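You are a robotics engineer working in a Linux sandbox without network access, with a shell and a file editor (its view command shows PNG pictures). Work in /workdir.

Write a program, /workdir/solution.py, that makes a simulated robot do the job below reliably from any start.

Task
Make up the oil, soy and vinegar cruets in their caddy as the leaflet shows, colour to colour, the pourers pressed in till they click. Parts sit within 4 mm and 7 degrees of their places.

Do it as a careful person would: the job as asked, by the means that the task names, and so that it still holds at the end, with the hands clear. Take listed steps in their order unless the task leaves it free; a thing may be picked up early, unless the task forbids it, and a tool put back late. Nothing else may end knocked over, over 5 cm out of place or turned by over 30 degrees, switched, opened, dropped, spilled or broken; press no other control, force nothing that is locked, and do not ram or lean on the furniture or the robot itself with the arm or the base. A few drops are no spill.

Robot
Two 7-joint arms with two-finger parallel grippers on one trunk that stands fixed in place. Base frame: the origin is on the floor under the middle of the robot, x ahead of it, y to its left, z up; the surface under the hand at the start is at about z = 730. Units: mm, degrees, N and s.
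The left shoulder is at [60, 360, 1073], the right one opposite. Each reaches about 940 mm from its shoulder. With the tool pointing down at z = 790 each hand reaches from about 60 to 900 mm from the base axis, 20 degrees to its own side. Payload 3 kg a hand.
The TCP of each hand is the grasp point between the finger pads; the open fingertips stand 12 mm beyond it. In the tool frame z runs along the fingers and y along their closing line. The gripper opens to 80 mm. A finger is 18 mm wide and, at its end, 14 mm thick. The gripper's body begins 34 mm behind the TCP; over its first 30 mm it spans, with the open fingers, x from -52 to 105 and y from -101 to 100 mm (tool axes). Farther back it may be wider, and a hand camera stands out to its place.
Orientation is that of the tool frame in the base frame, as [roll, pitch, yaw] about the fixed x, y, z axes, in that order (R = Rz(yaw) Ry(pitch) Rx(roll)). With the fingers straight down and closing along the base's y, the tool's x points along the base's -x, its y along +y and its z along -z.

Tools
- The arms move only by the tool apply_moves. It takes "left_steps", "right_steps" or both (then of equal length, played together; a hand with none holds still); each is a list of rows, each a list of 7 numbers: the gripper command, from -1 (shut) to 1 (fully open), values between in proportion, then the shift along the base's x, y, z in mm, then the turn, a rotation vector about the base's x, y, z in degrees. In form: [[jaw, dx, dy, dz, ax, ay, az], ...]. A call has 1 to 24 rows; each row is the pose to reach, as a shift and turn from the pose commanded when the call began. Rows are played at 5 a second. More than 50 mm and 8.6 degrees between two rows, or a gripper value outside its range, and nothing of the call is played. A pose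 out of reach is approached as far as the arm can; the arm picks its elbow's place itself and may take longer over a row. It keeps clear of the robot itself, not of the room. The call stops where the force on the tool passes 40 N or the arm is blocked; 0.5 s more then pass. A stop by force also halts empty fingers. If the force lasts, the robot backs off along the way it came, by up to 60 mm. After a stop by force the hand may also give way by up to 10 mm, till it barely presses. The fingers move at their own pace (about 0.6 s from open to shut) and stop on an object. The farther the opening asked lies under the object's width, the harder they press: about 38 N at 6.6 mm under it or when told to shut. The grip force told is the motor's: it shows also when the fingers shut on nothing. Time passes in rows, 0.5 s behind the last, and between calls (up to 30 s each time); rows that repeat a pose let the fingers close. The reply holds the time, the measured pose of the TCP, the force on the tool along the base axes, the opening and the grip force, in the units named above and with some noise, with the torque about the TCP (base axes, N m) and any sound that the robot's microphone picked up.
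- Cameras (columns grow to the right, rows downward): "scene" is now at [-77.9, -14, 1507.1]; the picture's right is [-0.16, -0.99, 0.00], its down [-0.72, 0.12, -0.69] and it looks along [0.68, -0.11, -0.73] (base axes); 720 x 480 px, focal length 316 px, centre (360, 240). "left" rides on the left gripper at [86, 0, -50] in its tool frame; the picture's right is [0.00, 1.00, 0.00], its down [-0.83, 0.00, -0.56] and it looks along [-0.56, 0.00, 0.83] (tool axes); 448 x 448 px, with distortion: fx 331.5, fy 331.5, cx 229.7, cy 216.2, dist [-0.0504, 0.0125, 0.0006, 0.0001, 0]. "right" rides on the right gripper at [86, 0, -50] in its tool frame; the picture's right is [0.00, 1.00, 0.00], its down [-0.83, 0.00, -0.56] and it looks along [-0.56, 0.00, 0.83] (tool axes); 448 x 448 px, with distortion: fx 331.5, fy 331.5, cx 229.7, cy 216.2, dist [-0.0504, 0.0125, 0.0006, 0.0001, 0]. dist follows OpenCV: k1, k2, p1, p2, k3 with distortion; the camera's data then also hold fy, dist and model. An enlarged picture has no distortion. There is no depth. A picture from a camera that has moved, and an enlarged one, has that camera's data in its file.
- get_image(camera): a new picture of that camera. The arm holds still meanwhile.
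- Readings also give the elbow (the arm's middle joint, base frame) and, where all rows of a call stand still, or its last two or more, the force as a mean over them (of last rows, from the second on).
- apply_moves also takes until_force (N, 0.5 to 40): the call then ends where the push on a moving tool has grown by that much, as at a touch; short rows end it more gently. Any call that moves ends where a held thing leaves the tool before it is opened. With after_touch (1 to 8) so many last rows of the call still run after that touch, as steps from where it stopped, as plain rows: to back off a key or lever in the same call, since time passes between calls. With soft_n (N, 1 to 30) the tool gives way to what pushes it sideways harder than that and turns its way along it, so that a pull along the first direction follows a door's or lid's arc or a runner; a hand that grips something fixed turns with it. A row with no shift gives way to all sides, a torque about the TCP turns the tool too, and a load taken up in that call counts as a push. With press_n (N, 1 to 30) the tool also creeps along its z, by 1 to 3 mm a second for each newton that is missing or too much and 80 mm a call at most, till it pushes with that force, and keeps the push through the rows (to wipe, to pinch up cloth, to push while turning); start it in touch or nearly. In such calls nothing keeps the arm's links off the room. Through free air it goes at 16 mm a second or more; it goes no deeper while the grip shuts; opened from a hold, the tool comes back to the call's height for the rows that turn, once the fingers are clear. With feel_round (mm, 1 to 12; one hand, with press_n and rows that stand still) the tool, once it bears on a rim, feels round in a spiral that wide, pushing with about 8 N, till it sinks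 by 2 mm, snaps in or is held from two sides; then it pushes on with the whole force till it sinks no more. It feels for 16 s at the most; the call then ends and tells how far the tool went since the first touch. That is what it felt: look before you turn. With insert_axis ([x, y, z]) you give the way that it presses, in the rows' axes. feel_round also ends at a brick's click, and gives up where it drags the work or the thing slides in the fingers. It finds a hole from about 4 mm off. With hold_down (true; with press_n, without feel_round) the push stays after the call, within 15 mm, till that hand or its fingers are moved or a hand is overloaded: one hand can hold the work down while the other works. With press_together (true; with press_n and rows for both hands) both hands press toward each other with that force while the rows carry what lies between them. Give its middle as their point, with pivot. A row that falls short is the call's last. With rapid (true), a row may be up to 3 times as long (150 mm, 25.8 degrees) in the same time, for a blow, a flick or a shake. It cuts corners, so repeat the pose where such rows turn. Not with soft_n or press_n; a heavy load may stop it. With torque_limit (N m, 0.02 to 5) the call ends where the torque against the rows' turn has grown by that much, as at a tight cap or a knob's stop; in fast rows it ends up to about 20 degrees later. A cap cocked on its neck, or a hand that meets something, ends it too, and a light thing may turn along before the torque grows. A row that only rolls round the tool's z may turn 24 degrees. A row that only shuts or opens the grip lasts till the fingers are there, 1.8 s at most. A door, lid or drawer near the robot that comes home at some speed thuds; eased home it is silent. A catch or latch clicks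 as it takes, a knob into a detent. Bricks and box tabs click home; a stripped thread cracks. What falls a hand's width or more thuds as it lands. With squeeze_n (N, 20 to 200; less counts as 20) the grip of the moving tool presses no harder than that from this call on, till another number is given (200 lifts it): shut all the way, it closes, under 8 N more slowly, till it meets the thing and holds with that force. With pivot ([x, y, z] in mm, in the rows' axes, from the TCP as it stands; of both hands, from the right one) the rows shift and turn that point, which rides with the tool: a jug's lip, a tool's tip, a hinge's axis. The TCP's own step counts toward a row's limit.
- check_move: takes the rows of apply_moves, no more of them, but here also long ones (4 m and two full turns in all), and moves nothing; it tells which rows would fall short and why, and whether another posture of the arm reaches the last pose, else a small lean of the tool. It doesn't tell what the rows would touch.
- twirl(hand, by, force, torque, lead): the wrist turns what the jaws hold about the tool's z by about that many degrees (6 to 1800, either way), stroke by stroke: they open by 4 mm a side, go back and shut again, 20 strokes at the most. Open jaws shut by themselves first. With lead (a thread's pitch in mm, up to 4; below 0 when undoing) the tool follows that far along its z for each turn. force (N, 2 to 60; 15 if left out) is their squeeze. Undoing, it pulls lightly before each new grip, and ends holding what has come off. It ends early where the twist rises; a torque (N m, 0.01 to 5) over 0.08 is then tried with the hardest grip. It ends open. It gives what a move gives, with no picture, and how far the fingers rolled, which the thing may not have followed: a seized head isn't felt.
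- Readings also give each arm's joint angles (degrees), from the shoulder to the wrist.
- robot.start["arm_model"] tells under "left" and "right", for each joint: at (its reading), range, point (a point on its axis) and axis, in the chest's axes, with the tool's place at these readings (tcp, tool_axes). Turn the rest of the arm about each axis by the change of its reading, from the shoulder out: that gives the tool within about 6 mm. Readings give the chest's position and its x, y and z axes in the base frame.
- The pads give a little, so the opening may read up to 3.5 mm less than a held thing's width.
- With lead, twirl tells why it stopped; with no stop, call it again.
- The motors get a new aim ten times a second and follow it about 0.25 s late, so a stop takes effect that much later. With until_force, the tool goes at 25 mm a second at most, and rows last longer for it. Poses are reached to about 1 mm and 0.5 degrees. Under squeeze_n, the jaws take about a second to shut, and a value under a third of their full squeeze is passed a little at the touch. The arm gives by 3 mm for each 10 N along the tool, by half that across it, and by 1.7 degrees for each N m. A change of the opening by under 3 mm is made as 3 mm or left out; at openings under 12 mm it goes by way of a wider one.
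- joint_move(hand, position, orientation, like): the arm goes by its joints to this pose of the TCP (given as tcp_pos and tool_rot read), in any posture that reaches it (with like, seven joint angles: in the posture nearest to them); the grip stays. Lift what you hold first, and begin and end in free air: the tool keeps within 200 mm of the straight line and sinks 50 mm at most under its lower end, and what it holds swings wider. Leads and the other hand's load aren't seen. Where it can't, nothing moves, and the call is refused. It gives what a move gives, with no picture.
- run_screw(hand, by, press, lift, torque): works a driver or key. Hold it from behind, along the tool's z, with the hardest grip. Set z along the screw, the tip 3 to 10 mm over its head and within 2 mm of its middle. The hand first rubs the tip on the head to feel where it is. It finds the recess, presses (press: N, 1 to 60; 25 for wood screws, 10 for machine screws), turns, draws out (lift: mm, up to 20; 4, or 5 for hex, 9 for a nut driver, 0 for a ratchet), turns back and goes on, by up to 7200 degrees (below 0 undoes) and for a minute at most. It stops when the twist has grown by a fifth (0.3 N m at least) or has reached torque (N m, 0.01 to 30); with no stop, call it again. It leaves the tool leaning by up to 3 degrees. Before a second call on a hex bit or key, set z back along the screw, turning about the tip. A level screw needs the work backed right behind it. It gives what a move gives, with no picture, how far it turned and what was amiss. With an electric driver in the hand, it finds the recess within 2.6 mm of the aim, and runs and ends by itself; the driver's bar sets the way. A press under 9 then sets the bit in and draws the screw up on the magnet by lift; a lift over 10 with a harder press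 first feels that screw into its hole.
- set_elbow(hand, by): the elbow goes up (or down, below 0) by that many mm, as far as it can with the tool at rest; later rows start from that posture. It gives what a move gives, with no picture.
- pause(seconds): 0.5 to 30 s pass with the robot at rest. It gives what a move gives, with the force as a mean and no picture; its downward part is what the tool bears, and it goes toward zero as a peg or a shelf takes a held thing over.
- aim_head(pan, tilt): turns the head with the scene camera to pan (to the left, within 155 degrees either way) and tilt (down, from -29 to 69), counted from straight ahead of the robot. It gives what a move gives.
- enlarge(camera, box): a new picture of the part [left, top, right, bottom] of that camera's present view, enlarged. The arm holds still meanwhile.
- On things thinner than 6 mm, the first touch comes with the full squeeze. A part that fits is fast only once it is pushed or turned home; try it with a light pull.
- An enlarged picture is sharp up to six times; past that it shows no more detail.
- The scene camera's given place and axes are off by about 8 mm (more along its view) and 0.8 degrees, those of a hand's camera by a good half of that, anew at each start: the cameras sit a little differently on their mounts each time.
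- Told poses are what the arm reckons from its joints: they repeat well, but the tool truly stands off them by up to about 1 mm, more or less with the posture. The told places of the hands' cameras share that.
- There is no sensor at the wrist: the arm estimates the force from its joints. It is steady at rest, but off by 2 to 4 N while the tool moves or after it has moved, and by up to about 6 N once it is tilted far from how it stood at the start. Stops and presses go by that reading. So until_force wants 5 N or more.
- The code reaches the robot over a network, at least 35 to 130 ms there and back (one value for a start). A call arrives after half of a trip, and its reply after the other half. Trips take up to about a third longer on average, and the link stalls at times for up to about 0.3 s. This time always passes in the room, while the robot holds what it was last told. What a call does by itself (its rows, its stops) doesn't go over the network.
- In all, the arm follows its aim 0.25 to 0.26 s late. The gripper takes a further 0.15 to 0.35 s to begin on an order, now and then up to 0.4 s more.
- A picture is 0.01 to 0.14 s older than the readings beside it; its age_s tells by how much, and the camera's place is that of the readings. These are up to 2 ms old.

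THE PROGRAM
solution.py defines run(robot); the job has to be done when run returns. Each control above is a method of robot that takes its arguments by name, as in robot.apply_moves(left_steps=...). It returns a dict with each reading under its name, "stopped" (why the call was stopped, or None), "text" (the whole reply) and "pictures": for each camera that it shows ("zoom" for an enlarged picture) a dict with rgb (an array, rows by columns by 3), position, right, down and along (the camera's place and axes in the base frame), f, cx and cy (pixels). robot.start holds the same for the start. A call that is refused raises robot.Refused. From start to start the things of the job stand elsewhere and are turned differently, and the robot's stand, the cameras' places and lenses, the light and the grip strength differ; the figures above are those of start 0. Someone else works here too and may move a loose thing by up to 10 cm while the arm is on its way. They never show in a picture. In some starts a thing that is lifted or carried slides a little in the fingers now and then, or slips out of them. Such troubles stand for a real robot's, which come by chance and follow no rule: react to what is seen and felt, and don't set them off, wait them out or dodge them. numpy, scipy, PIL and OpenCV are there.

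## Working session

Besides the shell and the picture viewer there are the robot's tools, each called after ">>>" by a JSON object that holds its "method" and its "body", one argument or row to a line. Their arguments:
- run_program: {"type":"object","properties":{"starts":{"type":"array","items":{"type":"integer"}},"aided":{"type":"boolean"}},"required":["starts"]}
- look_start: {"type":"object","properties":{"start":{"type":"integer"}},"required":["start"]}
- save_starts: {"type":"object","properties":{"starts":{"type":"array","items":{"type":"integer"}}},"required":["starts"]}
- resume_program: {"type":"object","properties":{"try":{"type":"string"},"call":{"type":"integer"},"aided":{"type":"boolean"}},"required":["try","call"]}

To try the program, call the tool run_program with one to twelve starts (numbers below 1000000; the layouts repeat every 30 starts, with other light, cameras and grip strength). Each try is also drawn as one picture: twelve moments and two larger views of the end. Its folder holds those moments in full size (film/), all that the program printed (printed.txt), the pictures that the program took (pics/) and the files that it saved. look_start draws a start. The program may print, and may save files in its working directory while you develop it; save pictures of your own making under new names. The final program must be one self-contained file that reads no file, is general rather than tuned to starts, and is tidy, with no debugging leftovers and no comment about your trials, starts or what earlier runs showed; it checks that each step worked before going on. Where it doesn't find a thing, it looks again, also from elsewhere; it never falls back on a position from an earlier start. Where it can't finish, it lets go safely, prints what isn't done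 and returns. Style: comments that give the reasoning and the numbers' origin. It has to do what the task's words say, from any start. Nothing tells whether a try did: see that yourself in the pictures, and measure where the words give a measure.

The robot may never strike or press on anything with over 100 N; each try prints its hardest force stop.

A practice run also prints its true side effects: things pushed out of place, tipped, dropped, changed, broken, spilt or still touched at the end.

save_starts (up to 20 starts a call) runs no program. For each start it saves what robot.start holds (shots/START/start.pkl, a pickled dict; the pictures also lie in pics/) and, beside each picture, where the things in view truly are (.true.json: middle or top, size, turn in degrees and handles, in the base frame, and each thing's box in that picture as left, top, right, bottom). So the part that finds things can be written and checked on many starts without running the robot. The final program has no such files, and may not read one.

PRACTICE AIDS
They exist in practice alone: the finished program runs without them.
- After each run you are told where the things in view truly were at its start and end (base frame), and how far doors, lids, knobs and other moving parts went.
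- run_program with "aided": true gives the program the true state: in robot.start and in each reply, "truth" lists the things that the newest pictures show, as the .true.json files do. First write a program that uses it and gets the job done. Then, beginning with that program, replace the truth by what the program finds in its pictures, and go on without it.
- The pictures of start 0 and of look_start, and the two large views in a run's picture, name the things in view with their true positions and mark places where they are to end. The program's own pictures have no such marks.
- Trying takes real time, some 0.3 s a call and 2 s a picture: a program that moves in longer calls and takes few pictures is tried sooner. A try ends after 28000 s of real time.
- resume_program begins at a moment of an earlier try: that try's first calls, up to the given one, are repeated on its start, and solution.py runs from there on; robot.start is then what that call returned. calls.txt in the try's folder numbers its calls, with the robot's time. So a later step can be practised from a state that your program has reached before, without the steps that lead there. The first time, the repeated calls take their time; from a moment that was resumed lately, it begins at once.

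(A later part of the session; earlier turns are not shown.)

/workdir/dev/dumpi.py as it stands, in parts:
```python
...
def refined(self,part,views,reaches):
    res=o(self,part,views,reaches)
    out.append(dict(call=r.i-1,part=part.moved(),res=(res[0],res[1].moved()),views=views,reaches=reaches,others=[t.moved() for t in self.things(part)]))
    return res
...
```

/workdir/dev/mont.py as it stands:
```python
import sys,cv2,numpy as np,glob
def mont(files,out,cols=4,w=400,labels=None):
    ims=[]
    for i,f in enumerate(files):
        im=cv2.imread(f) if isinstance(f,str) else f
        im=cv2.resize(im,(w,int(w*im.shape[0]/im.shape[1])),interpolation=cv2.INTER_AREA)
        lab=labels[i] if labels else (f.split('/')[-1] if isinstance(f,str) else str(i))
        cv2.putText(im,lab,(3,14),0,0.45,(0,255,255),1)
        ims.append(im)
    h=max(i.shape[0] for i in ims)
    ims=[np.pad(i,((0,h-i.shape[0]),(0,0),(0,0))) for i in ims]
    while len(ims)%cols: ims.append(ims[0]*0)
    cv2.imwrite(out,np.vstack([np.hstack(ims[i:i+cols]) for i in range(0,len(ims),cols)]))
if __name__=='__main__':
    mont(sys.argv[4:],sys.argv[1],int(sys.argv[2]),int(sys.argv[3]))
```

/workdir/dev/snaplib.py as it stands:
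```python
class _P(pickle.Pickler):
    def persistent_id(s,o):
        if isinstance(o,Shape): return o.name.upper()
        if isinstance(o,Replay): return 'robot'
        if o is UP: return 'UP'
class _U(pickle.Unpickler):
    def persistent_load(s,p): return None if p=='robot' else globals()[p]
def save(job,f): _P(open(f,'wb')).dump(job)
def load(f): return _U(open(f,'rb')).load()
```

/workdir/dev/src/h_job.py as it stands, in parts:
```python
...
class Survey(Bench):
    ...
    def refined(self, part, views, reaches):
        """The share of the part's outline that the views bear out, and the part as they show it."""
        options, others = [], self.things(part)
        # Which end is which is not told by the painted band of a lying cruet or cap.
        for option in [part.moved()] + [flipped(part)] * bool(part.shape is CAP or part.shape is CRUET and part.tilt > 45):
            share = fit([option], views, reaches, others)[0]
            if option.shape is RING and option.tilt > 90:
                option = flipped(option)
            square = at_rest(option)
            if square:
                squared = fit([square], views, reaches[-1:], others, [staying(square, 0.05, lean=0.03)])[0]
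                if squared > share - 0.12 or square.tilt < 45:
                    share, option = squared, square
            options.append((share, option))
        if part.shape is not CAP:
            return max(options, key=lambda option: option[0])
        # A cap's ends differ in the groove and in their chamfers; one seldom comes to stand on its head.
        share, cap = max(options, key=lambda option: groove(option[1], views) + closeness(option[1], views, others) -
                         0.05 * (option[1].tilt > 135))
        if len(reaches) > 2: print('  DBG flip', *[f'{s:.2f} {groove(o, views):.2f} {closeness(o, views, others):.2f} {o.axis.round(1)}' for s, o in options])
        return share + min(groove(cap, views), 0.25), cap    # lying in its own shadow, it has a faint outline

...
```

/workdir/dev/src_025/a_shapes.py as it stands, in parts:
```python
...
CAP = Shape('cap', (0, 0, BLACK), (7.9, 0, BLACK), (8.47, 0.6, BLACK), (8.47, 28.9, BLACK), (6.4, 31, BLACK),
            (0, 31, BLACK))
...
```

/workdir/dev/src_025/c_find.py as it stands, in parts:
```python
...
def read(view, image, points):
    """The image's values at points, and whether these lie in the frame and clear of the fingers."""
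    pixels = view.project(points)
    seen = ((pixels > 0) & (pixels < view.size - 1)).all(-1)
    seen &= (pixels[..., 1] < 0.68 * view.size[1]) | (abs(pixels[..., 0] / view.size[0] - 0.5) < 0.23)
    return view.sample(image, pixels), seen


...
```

```bash
cd /workdir; export OMP_NUM_THREADS=1 OPENBLAS_NUM_THREADS=1; python3 - <<'E'
p='dev/src/h_job.py'; s=open(p).read()
s=s.replace("if squared > share - 0.12 or square.tilt < 45:","if squared > share - 0.12 or abs(square.tilt - 90) > 45:")
s=s.replace("0.05 * (option[1].tilt > 135))","0.15 * (option[1].tilt > 135))")
open(p,'w').write(s)
E
cat dev/dumpi.py; ls /tmp/i_* /tmp/snap 2>/dev/null | head -30
```

```text
# replays a run with the sources of that time and dumps every close inspection: python3 dev/dumpi.py RUN SRC
import sys
exec(open('/workdir/dev/dv.py').read().replace('dev/src/',f'dev/{sys.argv[2]}/'))
exec(open('/workdir/dev/snaplib.py').read())
import io,contextlib,copy
d=glob.glob(f'/workdir/runs/{sys.argv[1]}*')[0]
r=Replay(d); out=[]; globals().get('TEST',[]).append(1)
o=Survey.refined
def refined(self,part,views,reaches):
    res=o(self,part,views,reaches)
    out.append(dict(call=r.i-1,part=part.moved(),res=(res[0],res[1].moved()),views=views,reaches=reaches,others=[t.moved() for t in self.things(part)]))
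    return res
Survey.refined=refined
try:
    with contextlib.redirect_stdout(io.StringIO()): run(r)
except Diverged as e: print('diverged',e)
save(out,f'/tmp/i_{sys.argv[1]}.pkl'); print(len(out))
/tmp/i_024_start11.pkl
/tmp/i_024_start12.pkl
/tmp/i_024_start14.pkl
/tmp/i_024_start22.pkl
/tmp/i_024_start28.pkl
/tmp/i_024_start8.pkl

/tmp/snap:
024_start12_102_plan.pkl
024_start12_122_advance.pkl
024_start12_130_plan.pkl
024_start12_149_advance.pkl
024_start12_157_plan.pkl
024_start12_176_advance.pkl
024_start12_184_plan.pkl
024_start12_203_advance.pkl
024_start12_211_plan.pkl
024_start12_219_recover.pkl
024_start12_227_advance.pkl
024_start12_235_plan.pkl
024_start12_254_advance.pkl
024_start12_261_plan.pkl
024_start12_280_advance.pkl
024_start12_287_plan.pkl
024_start12_305_advance.pkl
024_start12_312_plan.pkl
024_start12_333_advance.pkl
024_start12_341_plan.pkl
024_start12_358_advance.pkl
024_start12_365_plan.pkl
```

```bash
cd /workdir; export OMP_NUM_THREADS=1 OPENBLAS_NUM_THREADS=1; (timeout 500 python3 dev/dumpi.py 025_start5 src_025 &  timeout 500 python3 dev/dumpi.py 025_start4 src_025; wait); cat > /tmp/t.py <<'E'
exec(open('/workdir/dev/dv.py').read()); exec(open('/workdir/dev/snaplib.py').read())
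class J(Survey):
    def __init__(s,o): s.o=o
    def things(s,*a): return s.o
for run in ('025_start5','025_start4'):
    for e in load(f'/tmp/i_{run}.pkl'):
        if e['part'].shape is CAP and len(e['reaches'])>2:
            sh,c=J(e['others']).refined(e['part'],e['views'],e['reaches']); print(run,e['call'],round(sh,2),c.middle,c.axis)
E
python3 /tmp/t.py | cut -c1-120
```

```text
39
41
  DBG flip 0.68 0.02 0.05 [ 0.  0. -1.] 1.00 0.03 0.35 [ 0. -0.  1.]
025_start5 71 1.03 [772.66 -27.5  757.49] [ 0. -0.  1.]
  DBG flip 0.86 0.03 0.09 [ 0.  0. -1.] 0.99 0.04 0.60 [ 0. -0.  1.]
025_start5 78 1.03 [772.16 -27.13 757.49] [ 0. -0.  1.]
  DBG flip 0.83 0.03 0.06 [ 0.  0. -1.] 0.99 0.03 0.50 [ 0. -0.  1.]
025_start5 85 1.02 [772.3  -27.1  757.49] [ 0. -0.  1.]
  DBG flip 0.76 0.03 0.05 [ 0.  0. -1.] 0.99 0.03 0.36 [ 0. -0.  1.]
025_start5 92 1.02 [772.13 -27.23 757.48] [ 0. -0.  1.]
  DBG flip 0.84 0.05 0.08 [ 0.  0. -1.] 0.99 0.04 0.48 [ 0. -0.  1.]
025_start5 99 1.02 [772.38 -27.21 757.49] [ 0. -0.  1.]
  DBG flip 0.66 0.04 0.04 [ 0.  0. -1.] 0.99 0.04 0.33 [ 0. -0.  1.]
025_start5 106 1.03 [772.14 -27.13 757.48] [ 0. -0.  1.]
  DBG flip 0.93 0.03 0.79 [ 0. -0.  1.] 0.94 0.03 0.14 [ 0.  0. -1.]
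025_start5 649 0.96 [ 718.99 -241.47  757.5 ] [ 0. -0.  1.]
  DBG flip 0.97 0.03 0.62 [ 0. -0.  1.] 0.97 0.03 0.12 [ 0. -0. -1.]
025_start5 687 1.0 [ 817.78 -243.96  757.5 ] [ 0. -0.  1.]
  DBG flip 1.00 0.03 0.06 [ 0.  0. -1.] 1.00 0.04 0.64 [ 0. -0.  1.]
025_start5 725 1.04 [773.11 -27.25 757.49] [ 0. -0.  1.]
  DBG flip 0.96 0.03 0.51 [ 0. -0.  1.] 0.96 0.02 0.09 [ 0.  0. -1.]
025_start5 748 0.99 [438.16  -2.18 745.5 ] [ 0. -0.  1.]
  DBG flip 0.75 0.02 0.06 [ 0. -0. -1.] 0.95 0.03 0.46 [ 0. -0.  1.]
025_start4 62 0.98 [ 800.9  -286.99  757.49] [ 0. -0.  1.]
  DBG flip 0.66 0.03 0.04 [ 0.  0. -1.] 1.00 0.02 0.30 [ 0. -0.  1.]
025_start4 69 1.02 [ 801.17 -287.64  757.48] [ 0. -0.  1.]
  DBG flip 0.79 0.03 0.05 [ 0. -0. -1.] 0.95 0.04 0.39 [ 0. -0.  1.]
025_start4 76 0.99 [ 800.96 -286.85  757.49] [ 0. -0.  1.]
  DBG flip 0.63 0.05 0.05 [ 0.  0. -1.] 1.00 0.03 0.35 [ 0. -0.  1.]
025_start4 83 1.03 [ 801.31 -287.57  757.48] [ 0. -0.  1.]
  DBG flip 0.92 0.03 0.07 [ 0.  0. -1.] 1.00 0.05 0.68 [ 0. -0.  1.]
025_start4 90 1.05 [ 801.22 -287.75  757.49] [ 0. -0.  1.]
  DBG flip 0.96 0.02 0.11 [ 0.  0. -1.] 0.96 0.04 0.43 [ 0. -0.  1.]
025_start4 115 1.0 [851.83 160.62 757.5 ] [ 0. -0.  1.]
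  DBG flip 0.96 0.04 0.58 [ 0. -0.  1.] 0.96 0.04 0.11 [ 0.  0. -1.]
025_start4 470 1.0 [482.64  -2.09 745.5 ] [ 0. -0.  1.]
  DBG flip 0.95 0.05 0.74 [ 0. -0.  1.] 0.95 0.02 0.15 [ 0.  0. -1.]
025_start4 505 1.0 [485.94 -80.41 745.5 ] [ 0. -0.  1.]
  DBG flip 0.65 0.04 0.35 [ 0. -0.  1.] 0.65 0.03 0.11 [ 0. -0. -1.]
025_start4 538 0.69 [ 863.88 -328.05  745.49] [ 0. -0.  1.]
  DBG flip 0.96 0.04 0.70 [0. 0. 1.] 0.97 0.01 0.12 [ 0.  0. -1.]
025_start4 563 1.0 [483.68   1.02 745.5 ] [0. 0. 1.]
```

```bash
cd /workdir; cat dev/simall.sh dev/simsum.sh; export OMP_NUM_THREADS=1 OPENBLAS_NUM_THREADS=1; nohup dev/simall.sh > /tmp/simall.log 2>&1 &
sleep 2; cat dev/src/b_view.py
```

```text
#!/bin/sh
# dry-runs the given layouts (default all) on two cores into /tmp/sim/N.txt
export OMP_NUM_THREADS=1 OPENBLAS_NUM_THREADS=1
mkdir -p /tmp/sim; cd /workdir
echo ${@:-$(seq 0 29)} | tr ' ' '\n' | xargs -P2 -I{} sh -c 'python3 dev/sim.py {} -v > /tmp/sim/{}.txt 2>&1'
#!/bin/sh
for n in ${@:-$(seq 0 29)}; do f=/tmp/sim/$n.txt; [ -s $f ] && { grep -v DBG $f | uniq -c | cut -c6-150; grep -E 'cost (9|[1-9][0-9])\.' $f | sed -E 's/ held.*\] \[/ [/' | cut -c1-150; }; done


# ---------------------------------------------------------------- pictures

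def finger_boxes(width):
    """The fingers as boxes (lower and upper corner, tool frame), measured with the other hand's camera."""
    boxes = []
    for inner, outer, half, back, front in ((0, 15, 9, -8, 12), (6, 21, 10, -15, -6), (11, 26.5, 10.5, -36, -14)):
        boxes.append([[-half, width / 2 + inner, back], [half, width / 2 + outer, front]])
        boxes.append([[-half, -width / 2 - outer, back], [half, -width / 2 - inner, front]])
    return np.array(boxes, float)


def camera_of(picture):
    axes = Rotation.from_matrix([picture[k] for k in ('right', 'down', 'along')]).as_matrix()
    return np.array(picture['position'], float), axes, picture['f'], np.array([picture['cx'], picture['cy']]) - 0.5


class Mount:
    """A hand camera as it is told to sit in the tool frame, and the shift and turn (in the camera's own
    axes) by which it is found to be off that."""

    def __init__(self, picture, tcp, tool):
        eye, axes, self.f, self.centre = camera_of(picture)
        self.eye, self.axes, self.size = (eye - tcp) @ tool, axes @ tool, np.array(picture['rgb'].shape[1::-1])
        self.shift, self.turn = np.zeros(3), np.zeros(3)
        self.gain = np.ones(3, np.float32)    # undoes the cast of the lamps and of the sensor


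class View:
    """What a hand camera sees from a pose; with a picture, that picture freed of its distortion."""

    def __init__(self, mount, tcp, tool, width, held=None, picture=None):
        self.mount, self.tcp, self.tool, self.width = mount, tcp, tool, width
        self.held = [held] if held else []
        if picture is None:
            self.told_eye, self.told_axes = tcp + tool @ mount.eye, mount.axes @ tool.T
            self.f, self.centre, self.size = mount.f, mount.centre, mount.size
            return
        self.told_eye, self.told_axes, self.f, self.centre = camera_of(picture)
        self.raw = np.ascontiguousarray(picture['rgb'], np.uint8)
        self.size = np.array(self.raw.shape[1::-1])
        if 'dist' in picture:
            lens = np.array([[self.f, 0, self.centre[0]], [0, picture['fy'], self.centre[1]], [0, 0, 1]])
            plain = lens.copy()
            plain[1, 1] = self.f
            maps = cv2.initUndistortRectifyMap(lens, np.array(picture['dist'], float), None, plain,
                                               self.raw.shape[1::-1], cv2.CV_32FC1)
            self.raw = cv2.remap(self.raw, *maps, cv2.INTER_CUBIC, borderMode=cv2.BORDER_REPLICATE)

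    @property
    def rgb(self):
        return self.raw * self.mount.gain

    @property
    def eye(self):
        return self.told_eye + self.mount.shift @ self.told_axes

    @property
    def axes(self):
        return turn(self.mount.turn).T @ self.told_axes

    def project(self, points):
        local = (points - self.eye) @ self.axes.T
        return self.centre + self.f * local[..., :2] / np.maximum(local[..., 2:], 1.0)

    def rays(self, pixels):
        flat = (pixels - self.centre) / self.f
        return unit(np.concatenate([flat, np.ones_like(flat[..., :1])], -1) @ self.axes)

    def on_level(self, pixels, z):
        rays = self.rays(pixels)
        return self.eye + rays * (z - self.eye[2]) / np.minimum(rays[..., 2:], -1e-3)

    def scale(self, point):
        """Millimetres a pixel, at the point."""
        return max((point - self.eye) @ self.axes[2], 1.0) / self.f

    def sample(self, image, pixels):
        shape = pixels.shape[:-1]
        flat = pixels.reshape(shape[0], -1, 2).astype(np.float32)
        values = cv2.remap(image, flat, None, cv2.INTER_LINEAR, borderMode=cv2.BORDER_REPLICATE)
        return values.reshape(shape + image.shape[2:])

    def shows(self, points, things=(), margin=2.0):
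        """Which points are in the frame and hidden neither by the fingers nor by one of the things."""
        eye = self.eye
        pixels = self.project(points)
        seen = ((pixels > 3) & (pixels < self.size - 4)).all(1)
        reach = np.linalg.norm(points - eye, axis=1)
        rays = (points - eye) / reach[:, None]
        start, slopes = (eye - self.tcp) @ self.tool, rays @ self.tool + 1e-9
        for low, high in finger_boxes(self.width):
            ends = (np.array([low - margin, high + margin]) - start)[:, None] / slopes
            enter, leave = ends.min(0).max(1), ends.max(0).min(1)
            seen &= (enter > leave) | (enter > reach)
        for thing in things:
            offset = thing.middle - eye
            if (np.linalg.norm(np.cross(rays, offset), axis=1) < thing.shape.radius + thing.shape.length / 2).any():
                seen &= thing.cast(eye, rays)[0] > reach - 1.0
        return seen


def tint(rgb, colour):
    """How far pixels lean to a paint, from log ratios, which shade and exposure leave alone.
    The kit's paints come to about 0.8; bamboo, grey and black to 0 or less, the amber glass to 0.15."""
    r, g, b = np.moveaxis(np.log(rgb + 10.0), -1, 0)
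    if colour == 'red':
        return 1.2 * (r - g - 0.35)
    if colour == 'green':
        return 1.4 * np.minimum(g - r, g - b + 0.2)
    return 1.5 * (b - g)


def contrast(inner, outer, paint, other, colour):
    """0 to 1: how much the colours on the two sides of an edge look like the two paints."""
    darker = np.log((outer.max(-1) + 8.0) / (inner.max(-1) + 8.0))
    paint, other = (p.reshape((-1,) + (1,) * (darker.ndim - 1)) for p in (paint, other))
    score = np.linalg.norm(outer - inner, axis=-1) / (0.25 * np.linalg.norm(outer + inner, axis=-1) / 2 + 8.0)
    score = np.where(paint == BLACK, (darker - 0.15) / 0.5, score)
    if colour != 'black':
        within, without = tint(inner, colour), tint(outer, colour)
        lean = np.minimum(within - without, within) / 0.35
        # Through the glass the label's far side shows dimmer, and the oil's glass is itself reddish.
        lean = np.where(other == GLASS, np.minimum(within / 0.35, np.maximum(lean, -darker / 0.4)), lean)
        score = np.where(paint == COLOUR, lean, score)
    return np.clip(score, 0, 1)


def find_edges(view, thing, reach, others=()):
    """Looks across the thing's outline, up to reach mm either way, for the picture's own edges.
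    Gives the outline's points and normals, the offsets found (mm), their weights and the paints."""
    scale = view.scale(thing.middle)
    points, normals, paint, other = thing.outline(view.eye, max(thing.shape.radius / 12, 1.2 * scale))
    if len(points):
        keep = view.shows(points, others)
        points, normals, paint, other = points[keep], normals[keep], paint[keep], other[keep]
    if not len(points):
        return points, normals, np.zeros(0), np.zeros(0), paint
    step = max(0.5 * scale, reach / 24)
    side = max(2, int(round(max(1.5 * scale, 0.4) / step)))    # the paints are read just past the blur
    count = int(np.ceil(reach / step))
    offsets = np.arange(-count - side, count + side + 1) * step
    along = np.cross(normals, unit(points - view.eye)) * max(0.6 * scale, 0.25)
    line = points[:, None] + offsets[:, None] * normals[:, None]
    image = cv2.GaussianBlur(view.rgb, (0, 0), max(0.5, 0.6 * step / scale))
    colours = sum(view.sample(image, view.project(line + k * along[:, None])) for k in (-1, 0, 1)) / 3
    fits = contrast(colours[:, :-2 * side], colours[:, 2 * side:], paint, other, thing.colour)
    sharp = np.linalg.norm(colours[:, 2:] - colours[:, :-2], axis=-1)[:, side - 1:colours.shape[1] - side - 1]
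    offsets = offsets[side:-side]
    rows = np.arange(len(points))
    peak = np.pad((sharp[:, 1:-1] >= sharp[:, :-2]) & (sharp[:, 1:-1] >= sharp[:, 2:]), ((0, 0), (1, 1)))
    merit = peak * fits * sharp ** 0.3 * np.exp(-(offsets / reach) ** 2)
    best = np.clip(merit.argmax(1), 1, len(offsets) - 2)
    before, top, after = (sharp[rows, best + k] for k in (-1, 0, 1))
    between = np.clip(0.5 * (after - before) / np.maximum(2 * top - before - after, 1e-6), -0.5, 0.5)
    return points, normals, offsets[best] + between * step, fits[rows, best] * peak[rows, best], paint


def closeness(thing, views, others=()):
    """0 to 1: how exactly the views' edges follow the thing's outline, to within about half a pixel."""
    marks = []
    for view in views:
        _, _, offsets, weights, _ = find_edges(view, thing, 2.0, others)
        marks += list(weights * np.exp(-(offsets / (0.2 + 0.5 * view.scale(thing.middle))) ** 2))
    return np.mean(marks) if marks else 0.0


TRUST = np.array([0, 0.3, 0.5, 0.3, 1.0, 1.0])    # by paint: glass and steel mirror their surroundings


def fit(things, views, reaches=(4, 2, 1), others=(), priors=None, mount=None, slack=0.3):
    """Moves the things, and the camera's mount if given, till their outlines lie on the views' edges.
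    priors holds, for each thing, rows (direction, lever, target, sigma) that draw its point at height
    lever to target along direction. Each view may slide by about slack mm, as told poses do.
    Gives for each thing the share of its outline that was found."""
    first_view = 6 * len(things) + 6
    slides = np.zeros((len(views), 3))
    total = first_view + slides.size
    for reach in np.repeat(reaches, 2):
        blocks = []
        for v, view in enumerate(views):
            for t, thing in enumerate(things):
                hiding = [*others, *things[:t], *things[t + 1:], *view.held]
                scale = view.scale(thing.middle)
                points, normals, offsets, weights, paint = find_edges(
                    view, thing.moved(slides[v]), max(reach, 1.5 * scale), hiding)
                rows = np.zeros((len(points), total))
                rows[:, 6 * t:6 * t + 6] = np.hstack([normals, np.cross(points - thing.middle, normals)])
                rows[:, first_view + 3 * v:first_view + 3 * v + 3] = normals
                if view.mount is mount:
                    rows[:, first_view - 6:first_view] = -np.hstack(
                        [normals @ view.axes.T, np.cross(points - view.eye, normals) @ view.axes.T])
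                sigma = np.full(len(points), 0.25 + 0.6 * scale)
                blocks.append((rows, offsets, weights, TRUST[paint], sigma, np.full(len(points), t)))
        rows, offsets, weights, trust, sigma, owner = (np.concatenate(part) for part in zip(*blocks))
        # Light damping keeps what the outlines leave open; a mount is off by some 4 mm and 0.4 degrees.
        damping = np.r_[np.tile([0.02] * 3 + [12.0] * 3, len(things)), [1 / 4 ** 2] * 3, [np.radians(0.4) ** -2] * 3,
                        np.full(slides.size, slack ** -2)]
        matrix, vector = np.diag(damping), np.zeros(total)
        vector[first_view:] = -damping[first_view:] * slides.ravel()
        if mount:
            vector[first_view - 6:first_view] = -damping[first_view - 6:first_view] * np.r_[
                mount.shift, np.radians(mount.turn)]
        for t, thing in enumerate(things):
            for direction, lever, target, spread in (priors[t] if priors else ()):
                row = np.zeros(total)
                row[6 * t:6 * t + 6] = np.r_[direction, np.cross(thing.at(lever) - thing.middle, direction)]
                matrix += np.outer(row, row) / spread ** 2
                vector += row * (target - thing.at(lever) @ direction) / spread ** 2
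        change = np.zeros(total)
        for share in (1.0, 0.5, 0.3, 0.2):
            agree = 1 / (1 + ((offsets - rows @ change) / np.maximum(share * reach, 0.8 * sigma)) ** 2) ** 2
            weighted = rows.T * (weights * trust * agree / sigma ** 2)
            change = np.linalg.solve(matrix + weighted @ rows, vector + weighted @ offsets)
        for t, thing in enumerate(things):
            middle = thing.middle + change[6 * t:6 * t + 3]
            thing.axis = turn(np.degrees(change[6 * t + 3:6 * t + 6])) @ thing.axis
            thing.foot = middle - thing.axis * thing.shape.length / 2
        slides += change[first_view:].reshape(-1, 3)
        if mount:
            mount.shift = mount.shift + change[first_view - 6:first_view - 3]
            mount.turn = mount.turn + np.degrees(change[first_view - 3:first_view])
    found = weights * trust * (abs(offsets - rows @ change) < 1.5 * sigma)
    return [found[owner == t].sum() / max(trust[owner == t].sum(), 15.0) for t in range(len(things))]
```

```bash
cd /workdir; cat dev/src/c_find.py
```

```text
# ---------------------------------------------------------------- finding things

COLOURS = ('red', 'green', 'blue')
BOARD_TOP = TABLE + 12
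BOARD_HALF = np.array([170.0, 400.0])
# For each shape: the height of its painted band, the least and most area (mm2) that it shows,
# and how far the middle of that patch may lie from the band's own.
MARKS = {CRUET: (49.3, 250, 6000, 27), RING: (6, 150, 2600, 10), POURER: (24, 100, 2000, 8), CAP: (15.5, 90, 1500, 10),
         WELL: (28, 60, 2500, 40)}


def rest_poses(shape):
    """The ways a shape comes to rest: its axis, and the height of its band over what it lies on."""
    poses = [(UP, MARKS[shape][0])]
    if shape in (CRUET, POURER, CAP):
        poses += [(heading(yaw), shape.radius) for yaw in range(0, 360 if shape is POURER else 180, 15)]
    if shape is POURER:    # tipped onto its stopper
        poses += [(unit(heading(yaw) + 0.47 * UP), 17.5) for yaw in range(0, 360, 30)]
    if shape is RING:      # half off the board
        poses += [(unit(UP + 0.5 * heading(yaw)), 14) for yaw in range(0, 360, 90)]
    return poses


def patches(view, colour):
    """Middles and pixel counts of the picture's patches of a colour."""
    rgb = cv2.GaussianBlur(view.rgb, (0, 0), 0.8)
    if colour == 'black':
        # Dark against the surroundings: a closing of about 45 mm wipes a cap out, and leaves shadows.
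        size = int(45 * view.f / max(view.eye[2] - TABLE, 100)) | 1
        light = rgb.max(-1) + 8
        mask = light < 0.55 * cv2.morphologyEx(light, cv2.MORPH_CLOSE, np.ones((size, size), np.uint8))
        mask &= np.max([tint(rgb, c) for c in COLOURS], 0) < 0.35
        mask = cv2.morphologyEx(mask.astype(np.uint8), cv2.MORPH_OPEN, np.ones((size // 8 | 1,) * 2, np.uint8))
    else:
        mask = cv2.morphologyEx((tint(rgb, colour) > 0.3).astype(np.uint8), cv2.MORPH_CLOSE, np.ones((3, 3), np.uint8))
    _, _, stats, middles = cv2.connectedComponentsWithStats(mask)
    return zip(middles[1:], stats[1:, cv2.CC_STAT_AREA])


def match(thing, views, shifts, others=()):
    """For each shift of the thing, 0 to 1: how well the painted edges of its outline meet the views.
    One view alone gives two thirds at most, so that agreement between views wins.
    Also gives how many whole views of it there were."""
    total, weight = np.zeros(len(shifts)), 0.0
    for view in views:
        if (abs(view.project(thing.middle) - view.size / 2) > 0.6 * view.size).any():
            continue
        if thing.shape is CRUET and abs(unit(thing.middle - view.eye) @ thing.axis) > 0.9:
            continue    # seen end on, the label mirrors its surroundings and shows no colour
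        points, normals, paint, other = thing.outline(view.eye, thing.shape.radius / 5)
        painted = paint >= BLACK
        if painted.sum() < 8:
            continue
        keep = painted & view.shows(points, [*others, *view.held])
        if keep.sum() < 0.3 * painted.sum():
            continue
        moves = view.project(thing.middle + shifts) - view.project(thing.middle)
        image = view.rgb
        side = max(1.7 * view.scale(thing.middle), 3.0 if thing.shape is CRUET else 1.8) * normals[keep]
        inner, outer = (view.sample(image, view.project(points[keep] + k * side)[:, None] + moves) for k in (-1, 1))
        total += contrast(inner, outer, paint[keep], other[keep], thing.colour).sum(0) / painted.sum()
        weight += keep.sum() / painted.sum()
    return total / (weight + 0.5), weight


def search(shape, colour, views, known, allowed, levels=(TABLE, BOARD_TOP)):
    """Places where the views show such a thing, as (score, thing), the best first.
    Patches that a known thing explains are passed over, and so are places that allowed() rejects."""
    band, least, most, play = MARKS[shape]
    near = grid(span(play, max(2, play / 10)), span(play, max(2, play / 10)), [0])
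    close = grid(span(6, 2), span(6, 2), span(4, 4))
    found = []
    for view in views:
        for pixel, count in patches(view, colour):
            spot, ray = view.on_level(pixel, BOARD_TOP + 12), view.rays(pixel[None])
            if not (least < count * view.scale(spot) ** 2 < most and view.shows(spot[None])[0]):
                continue
            if any(t.cast(view.eye, ray)[1][0] == (BLACK if colour == 'black' else COLOUR) and
                   colour in ('black', t.colour) for t in known):
                continue
            if any(score > 0.5 and np.linalg.norm(np.cross(t.at(band) - view.eye, ray[0])) < play + 2
                   for score, t in found):
                continue
            poses = []
            for axis, height in rest_poses(shape):
                spot = view.on_level(pixel, np.mean(levels) + height)
                if allowed(spot):
                    thing = Thing(shape, colour, spot - band * axis, axis)
                    scores = match(thing, [view], near)[0]
                    poses.append((scores.max() + 0.05 * (axis is UP), height, thing.moved(near[scores.argmax()])))
            options = []
            for score, height, thing in sorted(poses, key=lambda pose: -pose[0])[:3]:
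                sight = thing.at(band) - view.eye
                for level in levels if score > 0.2 else ():
                    option = thing.moved(sight * (level + height - thing.at(band)[2]) / sight[2])
                    scores = match(option, views, close, known)[0]
                    options.append((scores.max(), option.moved(close[scores.argmax()])))
            if options:
                found.append(max(options, key=lambda option: option[0]))
    best = []
    for score, thing in sorted(found, key=lambda option: -option[0]):
        if all(np.linalg.norm(thing.at(band) - t.at(band)) > 1.7 * shape.radius for _, t in best):
            best.append((score, thing))
    return best


def flipped(thing):
    """The same thing end for end, about its painted band."""
    band = MARKS[thing.shape][0]
    return Thing(thing.shape, thing.colour, thing.at(2 * band), -thing.axis)


def groove(cap, views):
    """How dark a line runs round the cap 5.6 mm from its closed end. Seen from the side, the groove there
    dips the log of the brightness by 0.3 or more; the plain wall varies by 0.05."""
    dips = [0.0]
    for view in views:
        toward = np.cross(np.cross(cap.axis, view.eye - cap.middle), cap.axis)
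        wall = cap.at(25.4 + span(3.5, 0.25))[:, None] + CAP.radius * turn(np.outer(span(50, 5), cap.axis)) @ unit(toward)
        light = np.log(view.sample(view.rgb.mean(-1), view.project(wall)) + 4).mean(1)
        dips.append((np.minimum(light[:-8], light[8:]) - light[4:-4]).max())
    return max(dips)


def best_layout(score, views, start, stages):
    """Coarse-to-fine search for the (x, y, yaw) of a flat layout; stages are (half ranges, steps)."""
    best = np.array(start, float)
    for halves, steps in stages:
        trials = best + grid(*map(span, halves, steps))
        ahead, left = heading(trials[:, 2])[:, None], heading(trials[:, 2] + 90)[:, None]

        def place(local):
            return trials[:, None] * [1, 1, 0] + local[:, :1] * ahead + local[:, 1:2] * left + local[:, 2:] * UP

        best = trials[sum(score(view, place) for view in views).argmax()]
    return best


def read(view, image, points):
    """The image's values at points, and whether these lie in the frame and clear of the fingers."""
    pixels = view.project(points)
    seen = ((pixels > 0) & (pixels < view.size - 1)).all(-1)
    seen &= (pixels[..., 1] < 0.68 * view.size[1]) | (abs(pixels[..., 0] / view.size[0] - 0.5) < 0.23)
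    return view.sample(image, pixels), seen


def balance(mount, views):
    """Sets the camera's gains so that the bare table before the board, which is grey, looks it."""
    strip = grid(np.arange(390, 471, 20), span(300, 20), [TABLE])[None]
    samples = [read(view, view.raw, strip) for view in views if view.mount is mount]
    grey = np.median(np.vstack([values[seen] for values, seen in samples]), axis=0)
    mount.gain = np.float32(grey.mean() / grey)


def find_board(views, guess):
    """The board's (x, y, yaw): its outline is where yellow bamboo gives way to the grey table."""
    rim = np.array([[x, y, BOARD_TOP] for x in (-170, 170) for y in span(380, 40)] +
                   [[x, y, BOARD_TOP] for x in span(150, 20) for y in (-400, 400)], float)
    outward = np.c_[np.sign(rim[:, :2]) * (abs(rim[:, :2]) == BOARD_HALF), np.zeros(len(rim))]

    def score(view, place):
        yellow = cv2.GaussianBlur(np.log((view.rgb[..., 1] + 10.0) / (view.rgb[..., 2] + 10.0)), (0, 0), 1.0)
        yellow = yellow.astype(np.float32)
        shown = (((view.eye - guess * [1, 1, 0] - rim) * outward).sum(1) > 0)[:, None]    # its sides are bamboo too
        edge, total = rim - shown * (BOARD_TOP - TABLE) * UP, 0
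        for gap in (2.5, 12):    # the wide gap draws the coarse search in, the narrow one sets the edge
            (inner, seen), (outer, also) = (read(view, yellow, place(edge + k * gap * outward)) for k in (-1, 1))
            total = total + (np.clip(inner - outer, -0.3, 0.3) * seen * also).sum(1)
        return total

    return best_layout(score, views, guess, [((100, 100, 6), (10, 10, 1.5)), ((10, 10, 1.2), (2, 2, 0.3)),
                                             ((1.5, 1.5, 0.2), (0.5, 0.5, 0.1))])


LEAFLET_LEAN = np.array([np.sin(np.radians(28)), 0, np.cos(np.radians(28))])    # up its face


def find_leaflet(views, board):
    """The (x, y, yaw) of the leaflet's lower edge, from its three large cruets and its view from above."""
    marks = {}    # measured on its face: to the left of the middle, and up from the table
    for colour, left, up, disc in zip(COLOURS, (64, 24, -15), (83, 77, 72), (-81, -125, -171)):
        spots = np.vstack([grid([left - 4, left + 4], up + np.array([-20, -7, 7, 28])), [disc, 68] + grid([-5, 5], [-5, 5])])
        marks[colour] = TABLE * UP + spots[:, :1] * [0, 1, 0] + spots[:, 1:] * LEAFLET_LEAN

    def score(view, place):
        rgb = cv2.GaussianBlur(view.rgb, (0, 0), 2.0)
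        return sum(np.multiply(*read(view, np.clip(tint(rgb, colour), 0, 0.5), place(points))).sum(1)
                   for colour, points in marks.items())

    behind = np.r_[board[:2] + (BOARD_HALF[0] + 40) * heading(board[2])[:2], board[2]]
    return best_layout(score, views, behind, [((60, 560, 10), (10, 10, 5)), ((10, 10, 4), (2, 2, 1))])
```

```bash
sleep 570; ls -la --time-style=full-iso /tmp/sim | awk '{print $7,$9}' | sort | tail -3
```

```text
22:52:18.712838054 12.txt
22:52:42.232838913 11.txt
22:52:42.288838915 13.txt
```

```bash
sleep 540; pgrep -f sim.py | wc -l; ls -la --time-style=full-iso /tmp/sim | awk '{print $6,$7,$9}' | sort | tail -3
```

```text
5
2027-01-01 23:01:33.860858344 25.txt
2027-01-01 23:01:51.808859000 23.txt
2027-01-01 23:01:51.856859002 26.txt
```

```bash
cd /workdir; while pgrep -f dev/sim.py >/dev/null; do sleep 5; done; dev/simsum.sh | cut -c1-130
```

```text
 1 start 0: parts 12 placed 12 moves 18 {'move': 361, 'unwind': 4} spare 9 cpu 65 leaflet False
    DBG red pourer: move right cost 9.2 (43, 8.8, 0, 0, 0) 24.8 lean 80 [ 780.96 -250.06  763.62   -2.59    9.66   15.  ]
    DBG green pourer: move right cost 10.3 (43, 8.8, 0, 0, 0) 24.8 lean 80 [ 769.02 -390.33  763.62    4.69    8.83  -28.  ]
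 1 start 1: parts 12 placed 12 moves 16 {'move': 328, 'unwind': 4} spare 8 cpu 59 leaflet False
 1 start 2: parts 12 placed 12 moves 18 {'move': 368, 'unwind': 3} spare 8 cpu 74 leaflet False
    DBG red pourer: move right cost 14.8 (43, 8.8, 0, 0, 0) 24.8 lean 90 [ 885.6  -217.99  759.79  -16.7   -24.26  -62.86]
 1 start 3: parts 12 placed 12 moves 19 {'move': 386, 'unwind': 3} spare 10 cpu 91 leaflet True
    DBG red pourer: move right cost 12.1 (43, 8.8, 0, 0, 0) 24.8 lean 90 [ 807.01 -164.19  766.66   -6.81  -13.37   63.  ]
    DBG blue pourer: move right cost 15.1 (43, 8.8, 0, 0, 0) 24.8 lean 90 [ 687.08 -524.73  754.85   14.84    2.42   13.13]
 1 start 4: parts 12 placed 12 moves 18 {'move': 361, 'unwind': 4} spare 11 cpu 85 leaflet False
    DBG green pourer: move right cost 12.5 (8, 18.4, 3, 0, 0) 34.4 lean 90 [ 718.99 -153.52  763.65    0.      0.     78.  ]
 1 start 5: parts 12 placed 10 moves 13 {'move': 324, 'unwind': 8} spare 8 cpu 281 leaflet False
18     Setback: there is no way to take the red pourer
 1 start 6: parts 12 placed 12 moves 18 {'move': 364, 'unwind': 5} spare 11 cpu 85 leaflet True
    DBG red pourer: move right cost 9.3 (52, 8.8, 0.6, 0, 0) 24.8 lean 80 [ 823.63 -101.22  766.63   17.96    0.08  147.32]
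    DBG green pourer: move right cost 10.4 (43, 8.8, 0, 0, 0) 24.8 lean 90 [ 829.3  -540.22  752.65    0.      0.    -41.  ]
    DBG blue pourer: move right cost 9.8 (43, 8.8, 0, 0, 0) 24.8 lean 80 [ 717.   -587.35  752.62   10.      0.    -90.  ]
 1 start 7: parts 12 placed 12 moves 17 {'move': 351, 'unwind': 3} spare 11 cpu 108 leaflet False
    DBG blue pourer: move right cost 9.8 (52, 8.8, 0.6, 0, 0) 24.8 lean 80 [ 649.64 -535.94  754.63   12.42  -12.98  -13.32]
 1 start 8: parts 12 placed 12 moves 18 {'move': 370, 'unwind': 11} spare 9 cpu 62 leaflet False
    DBG red pourer: move right cost 12.4 (24, 32.7, 2, 0, 0) 48.7 lean 105 [ 829.87 -115.45  764.58   13.12   -7.27   61.  ]
    DBG green pourer: move left cost 9.1 (52, 8.8, 0.6, 0, 0) 24.8 lean 80 [ 698.01 -130.14  767.63   -3.51  -17.62  -68.32]
 1 start 9: parts 12 placed 12 moves 18 {'move': 359, 'unwind': 4} spare 8 cpu 74 leaflet False
    DBG red pourer: move right cost 19.8 (58, 8.8, 2, 0, 0) 24.8 lean 90 [ 906.68 -248.21  754.45   -3.15  -22.28  -98.05]
 1 start 10: parts 12 placed 12 moves 18 {'move': 363, 'unwind': 8} spare 9 cpu 78 leaflet False
    DBG red pourer: move right cost 26.3 (52, 8.8, 0.6, 0, 0) 31.2 lean 120 [874.92 -37.01 754.45  13.98 -30.14  53.07]
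    DBG green pourer: move right cost 12.5 (8, 18.4, 3, 0, 0) 34.4 lean 90 [ 642.1  -330.42  763.65    0.      0.     34.  ]
 1 start 11: parts 12 placed 12 moves 20 {'move': 413, 'unwind': 7} spare 6 cpu 63 leaflet False
    DBG red cruet: move left cost 19.4 (22, 52, 3, 0, 0) 68.0 lean 120 [888.97 192.7  764.05  13.06 -30.55  -5.04]
    DBG red pourer: move right cost 9.5 (43, 8.8, 0, 0, 0) 24.8 lean 80 [ 748.62 -315.63  763.62   -9.14    4.07   66.  ]
 1 start 12: parts 12 placed 12 moves 17 {'move': 350, 'unwind': 4} spare -99 cpu 60 leaflet False
 1       LIMIT right [-99.] [438. -80. 998.   0.   0.  30.] [-69.59  24.77 108.08 137.6  -29.36  54.35  28.34]
    DBG black cap: move left cost 18.1 (15, 17, 0.6, 14.4, 0) 33.0 lean 70 [ 861.82  107.99  746.95    1.05  -19.97 -177.  ]
    DBG black cap: move left cost 9.6 (25, 17, 0.4, 14.4, 0) 33.0 lean 57 [ 388.   -170.59  746.75   33.     -0.   -270.  ]
 1 start 13: parts 12 placed 12 moves 19 {'move': 383, 'unwind': 3} spare 9 cpu 140 leaflet False
    DBG green pourer: move right cost 14.8 (32, 32.7, 2, 0, 0) 63.7 lean 90 [ 646.   -414.    763.65    0.      0.     31.  ]
    DBG blue pourer: move right cost 10.3 (46, 8.8, 0.2, 0, 0) 24.8 lean 90 [ 800.83 -454.81  763.65    0.      0.      9.  ]
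 1 start 14: parts 12 placed 12 moves 18 {'move': 375, 'unwind': 6} spare 7 cpu 62 leaflet False
    DBG black cap: move right cost 12.9 (15, 17, 0.6, 14.4, 0) 33.0 lean 90 [ 704.   -441.5   747.07   -0.      0.    -90.  ]
    DBG black cap: move right cost 9.2 (25, 17, 0.4, 14.4, 0) 33.0 lean 57 [438.   -10.59 746.75  33.    -0.    90.  ]
 1 start 15: parts 12 placed 12 moves 16 {'move': 330, 'unwind': 4} spare 11 cpu 96 leaflet True
 1 start 16: parts 12 placed 12 moves 17 {'move': 353, 'unwind': 3} spare 13 cpu 80 leaflet True
    DBG red pourer: move right cost 14.6 (43, 8.8, 0, 0, 0) 24.8 lean 105 [ 791.25 -138.65  766.59   15.92  -13.84  -85.01]
 1 start 17: parts 12 placed 12 moves 16 {'move': 322, 'unwind': 4} spare 11 cpu 92 leaflet False
 1 start 18: parts 12 placed 12 moves 18 {'move': 368, 'unwind': 8} spare 7 cpu 85 leaflet False
    DBG green pourer: move right cost 13.0 (2, 18.4, 3.5, 0, 0) 34.4 lean 90 [ 737.19 -205.32  763.65    0.      0.     25.  ]
 1 start 19: parts 12 placed 12 moves 16 {'move': 333, 'unwind': 3} spare 17 cpu 43 leaflet False
 1 start 20: parts 12 placed 12 moves 17 {'move': 354, 'unwind': 4} spare 9 cpu 90 leaflet False
 1 start 21: parts 12 placed 12 moves 16 {'move': 330, 'unwind': 1} spare 11 cpu 45 leaflet False
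 1 start 22: parts 12 placed 12 moves 19 {'move': 389, 'unwind': 4} spare 12 cpu 52 leaflet False
    DBG blue ring: move right cost 9.1 (17, 40.9, 4.5, 28, 0) 56.9 lean 10 [ 514.   -524.38  757.3    21.      0.     90.  ]
    DBG black cap: move right cost 13.6 (22, 17, 0, 14.4, 0) 33.0 lean 90 [ 763.55 -538.52  747.07   -0.     -0.    -86.  ]
    DBG black cap: move right cost 9.7 (25, 17, 0.4, 14.4, 0) 33.0 lean 57 [438.    69.41 746.75  33.    -0.    90.  ]
 1 start 23: parts 12 placed 12 moves 18 {'move': 373, 'unwind': 4} spare 11 cpu 148 leaflet True
    DBG red pourer: move right cost 22.2 (32, 32.7, 2, 0, 0) 71.2 lean 57 [864.95 -24.28 754.63   8.54 -31.88 195.  ]
    DBG blue pourer: move right cost 16.3 (24, 32.7, 2, 0, 0) 71.2 lean 90 [ 821.88 -477.    763.65   -0.     -0.    -16.  ]
 1 start 24: parts 11 placed 11 moves 17 {'move': 699, 'unwind': 24} spare 6 cpu 95 leaflet False
    DBG green pourer: move right cost 13.0 (43, 8.8, 0, 0, 0) 24.8 lean 90 [ 729.45 -324.08  755.95   -0.     -0.    -39.  ]
    DBG blue pourer: move right cost 12.3 (8, 18.4, 3, 0, 0) 34.4 lean 90 [ 648.65 -267.28  763.65    0.     -0.    -32.  ]
 1 start 25: parts 12 placed 12 moves 16 {'move': 328, 'unwind': 4} spare 11 cpu 48 leaflet False
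    DBG blue ring: move right cost 9.3 (17, 40.9, 4.5, 28, 0) 56.9 lean 20 [ 492.37 -433.    757.06    0.    -14.     -0.  ]
 1 start 26: parts 12 placed 12 moves 18 {'move': 368, 'unwind': 4} spare 10 cpu 72 leaflet False
    DBG green pourer: move right cost 10.2 (58, 8.8, 2, 0, 0) 24.8 lean 62 [ 756.3  -310.51  766.43   21.04   23.41  167.76]
    DBG blue pourer: move right cost 9.5 (43, 8.8, 0, 0, 0) 24.8 lean 90 [693.81 -99.   763.65   0.     0.    91.  ]
 1 start 27: parts 12 placed 12 moves 18 {'move': 363, 'unwind': 6} spare 14 cpu 56 leaflet False
    DBG green pourer: move right cost 11.9 (24, 32.7, 2, 0, 0) 48.7 lean 80 [ 772.35 -280.13  763.62   -0.17   10.      1.  ]
    DBG blue pourer: move right cost 12.7 (8, 18.4, 3, 0, 0) 34.4 lean 90 [ 724.21 -254.82  763.65    0.      0.     75.  ]
 1 start 28: parts 12 placed 12 moves 18 {'move': 359, 'unwind': 4} spare 11 cpu 77 leaflet False
    DBG green pourer: move right cost 9.7 (52, 8.8, 0.6, 0, 0) 16.2 lean 80 [ 790.77 -534.72  767.63  -13.41  -11.96 -105.32]
    DBG black cap: move right cost 9.2 (25, 17, 0.4, 14.4, 0) 33.0 lean 57 [ 697.   -647.59  746.75   33.     -0.     90.  ]
 1 start 29: parts 12 placed 12 moves 19 {'move': 383, 'unwind': 4} spare 8 cpu 60 leaflet False
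    DBG green cruet: move left cost 13.7 (22, 52, 3, 0, 0) 68.0 lean 105 [889.51 311.31 757.93   0.52 -14.99   2.  ]
    DBG green pourer: move right cost 13.2 (43, 8.8, 0, 0, 0) 24.8 lean 90 [ 748.91 -435.37  755.66   13.59    6.34   25.  ]
```

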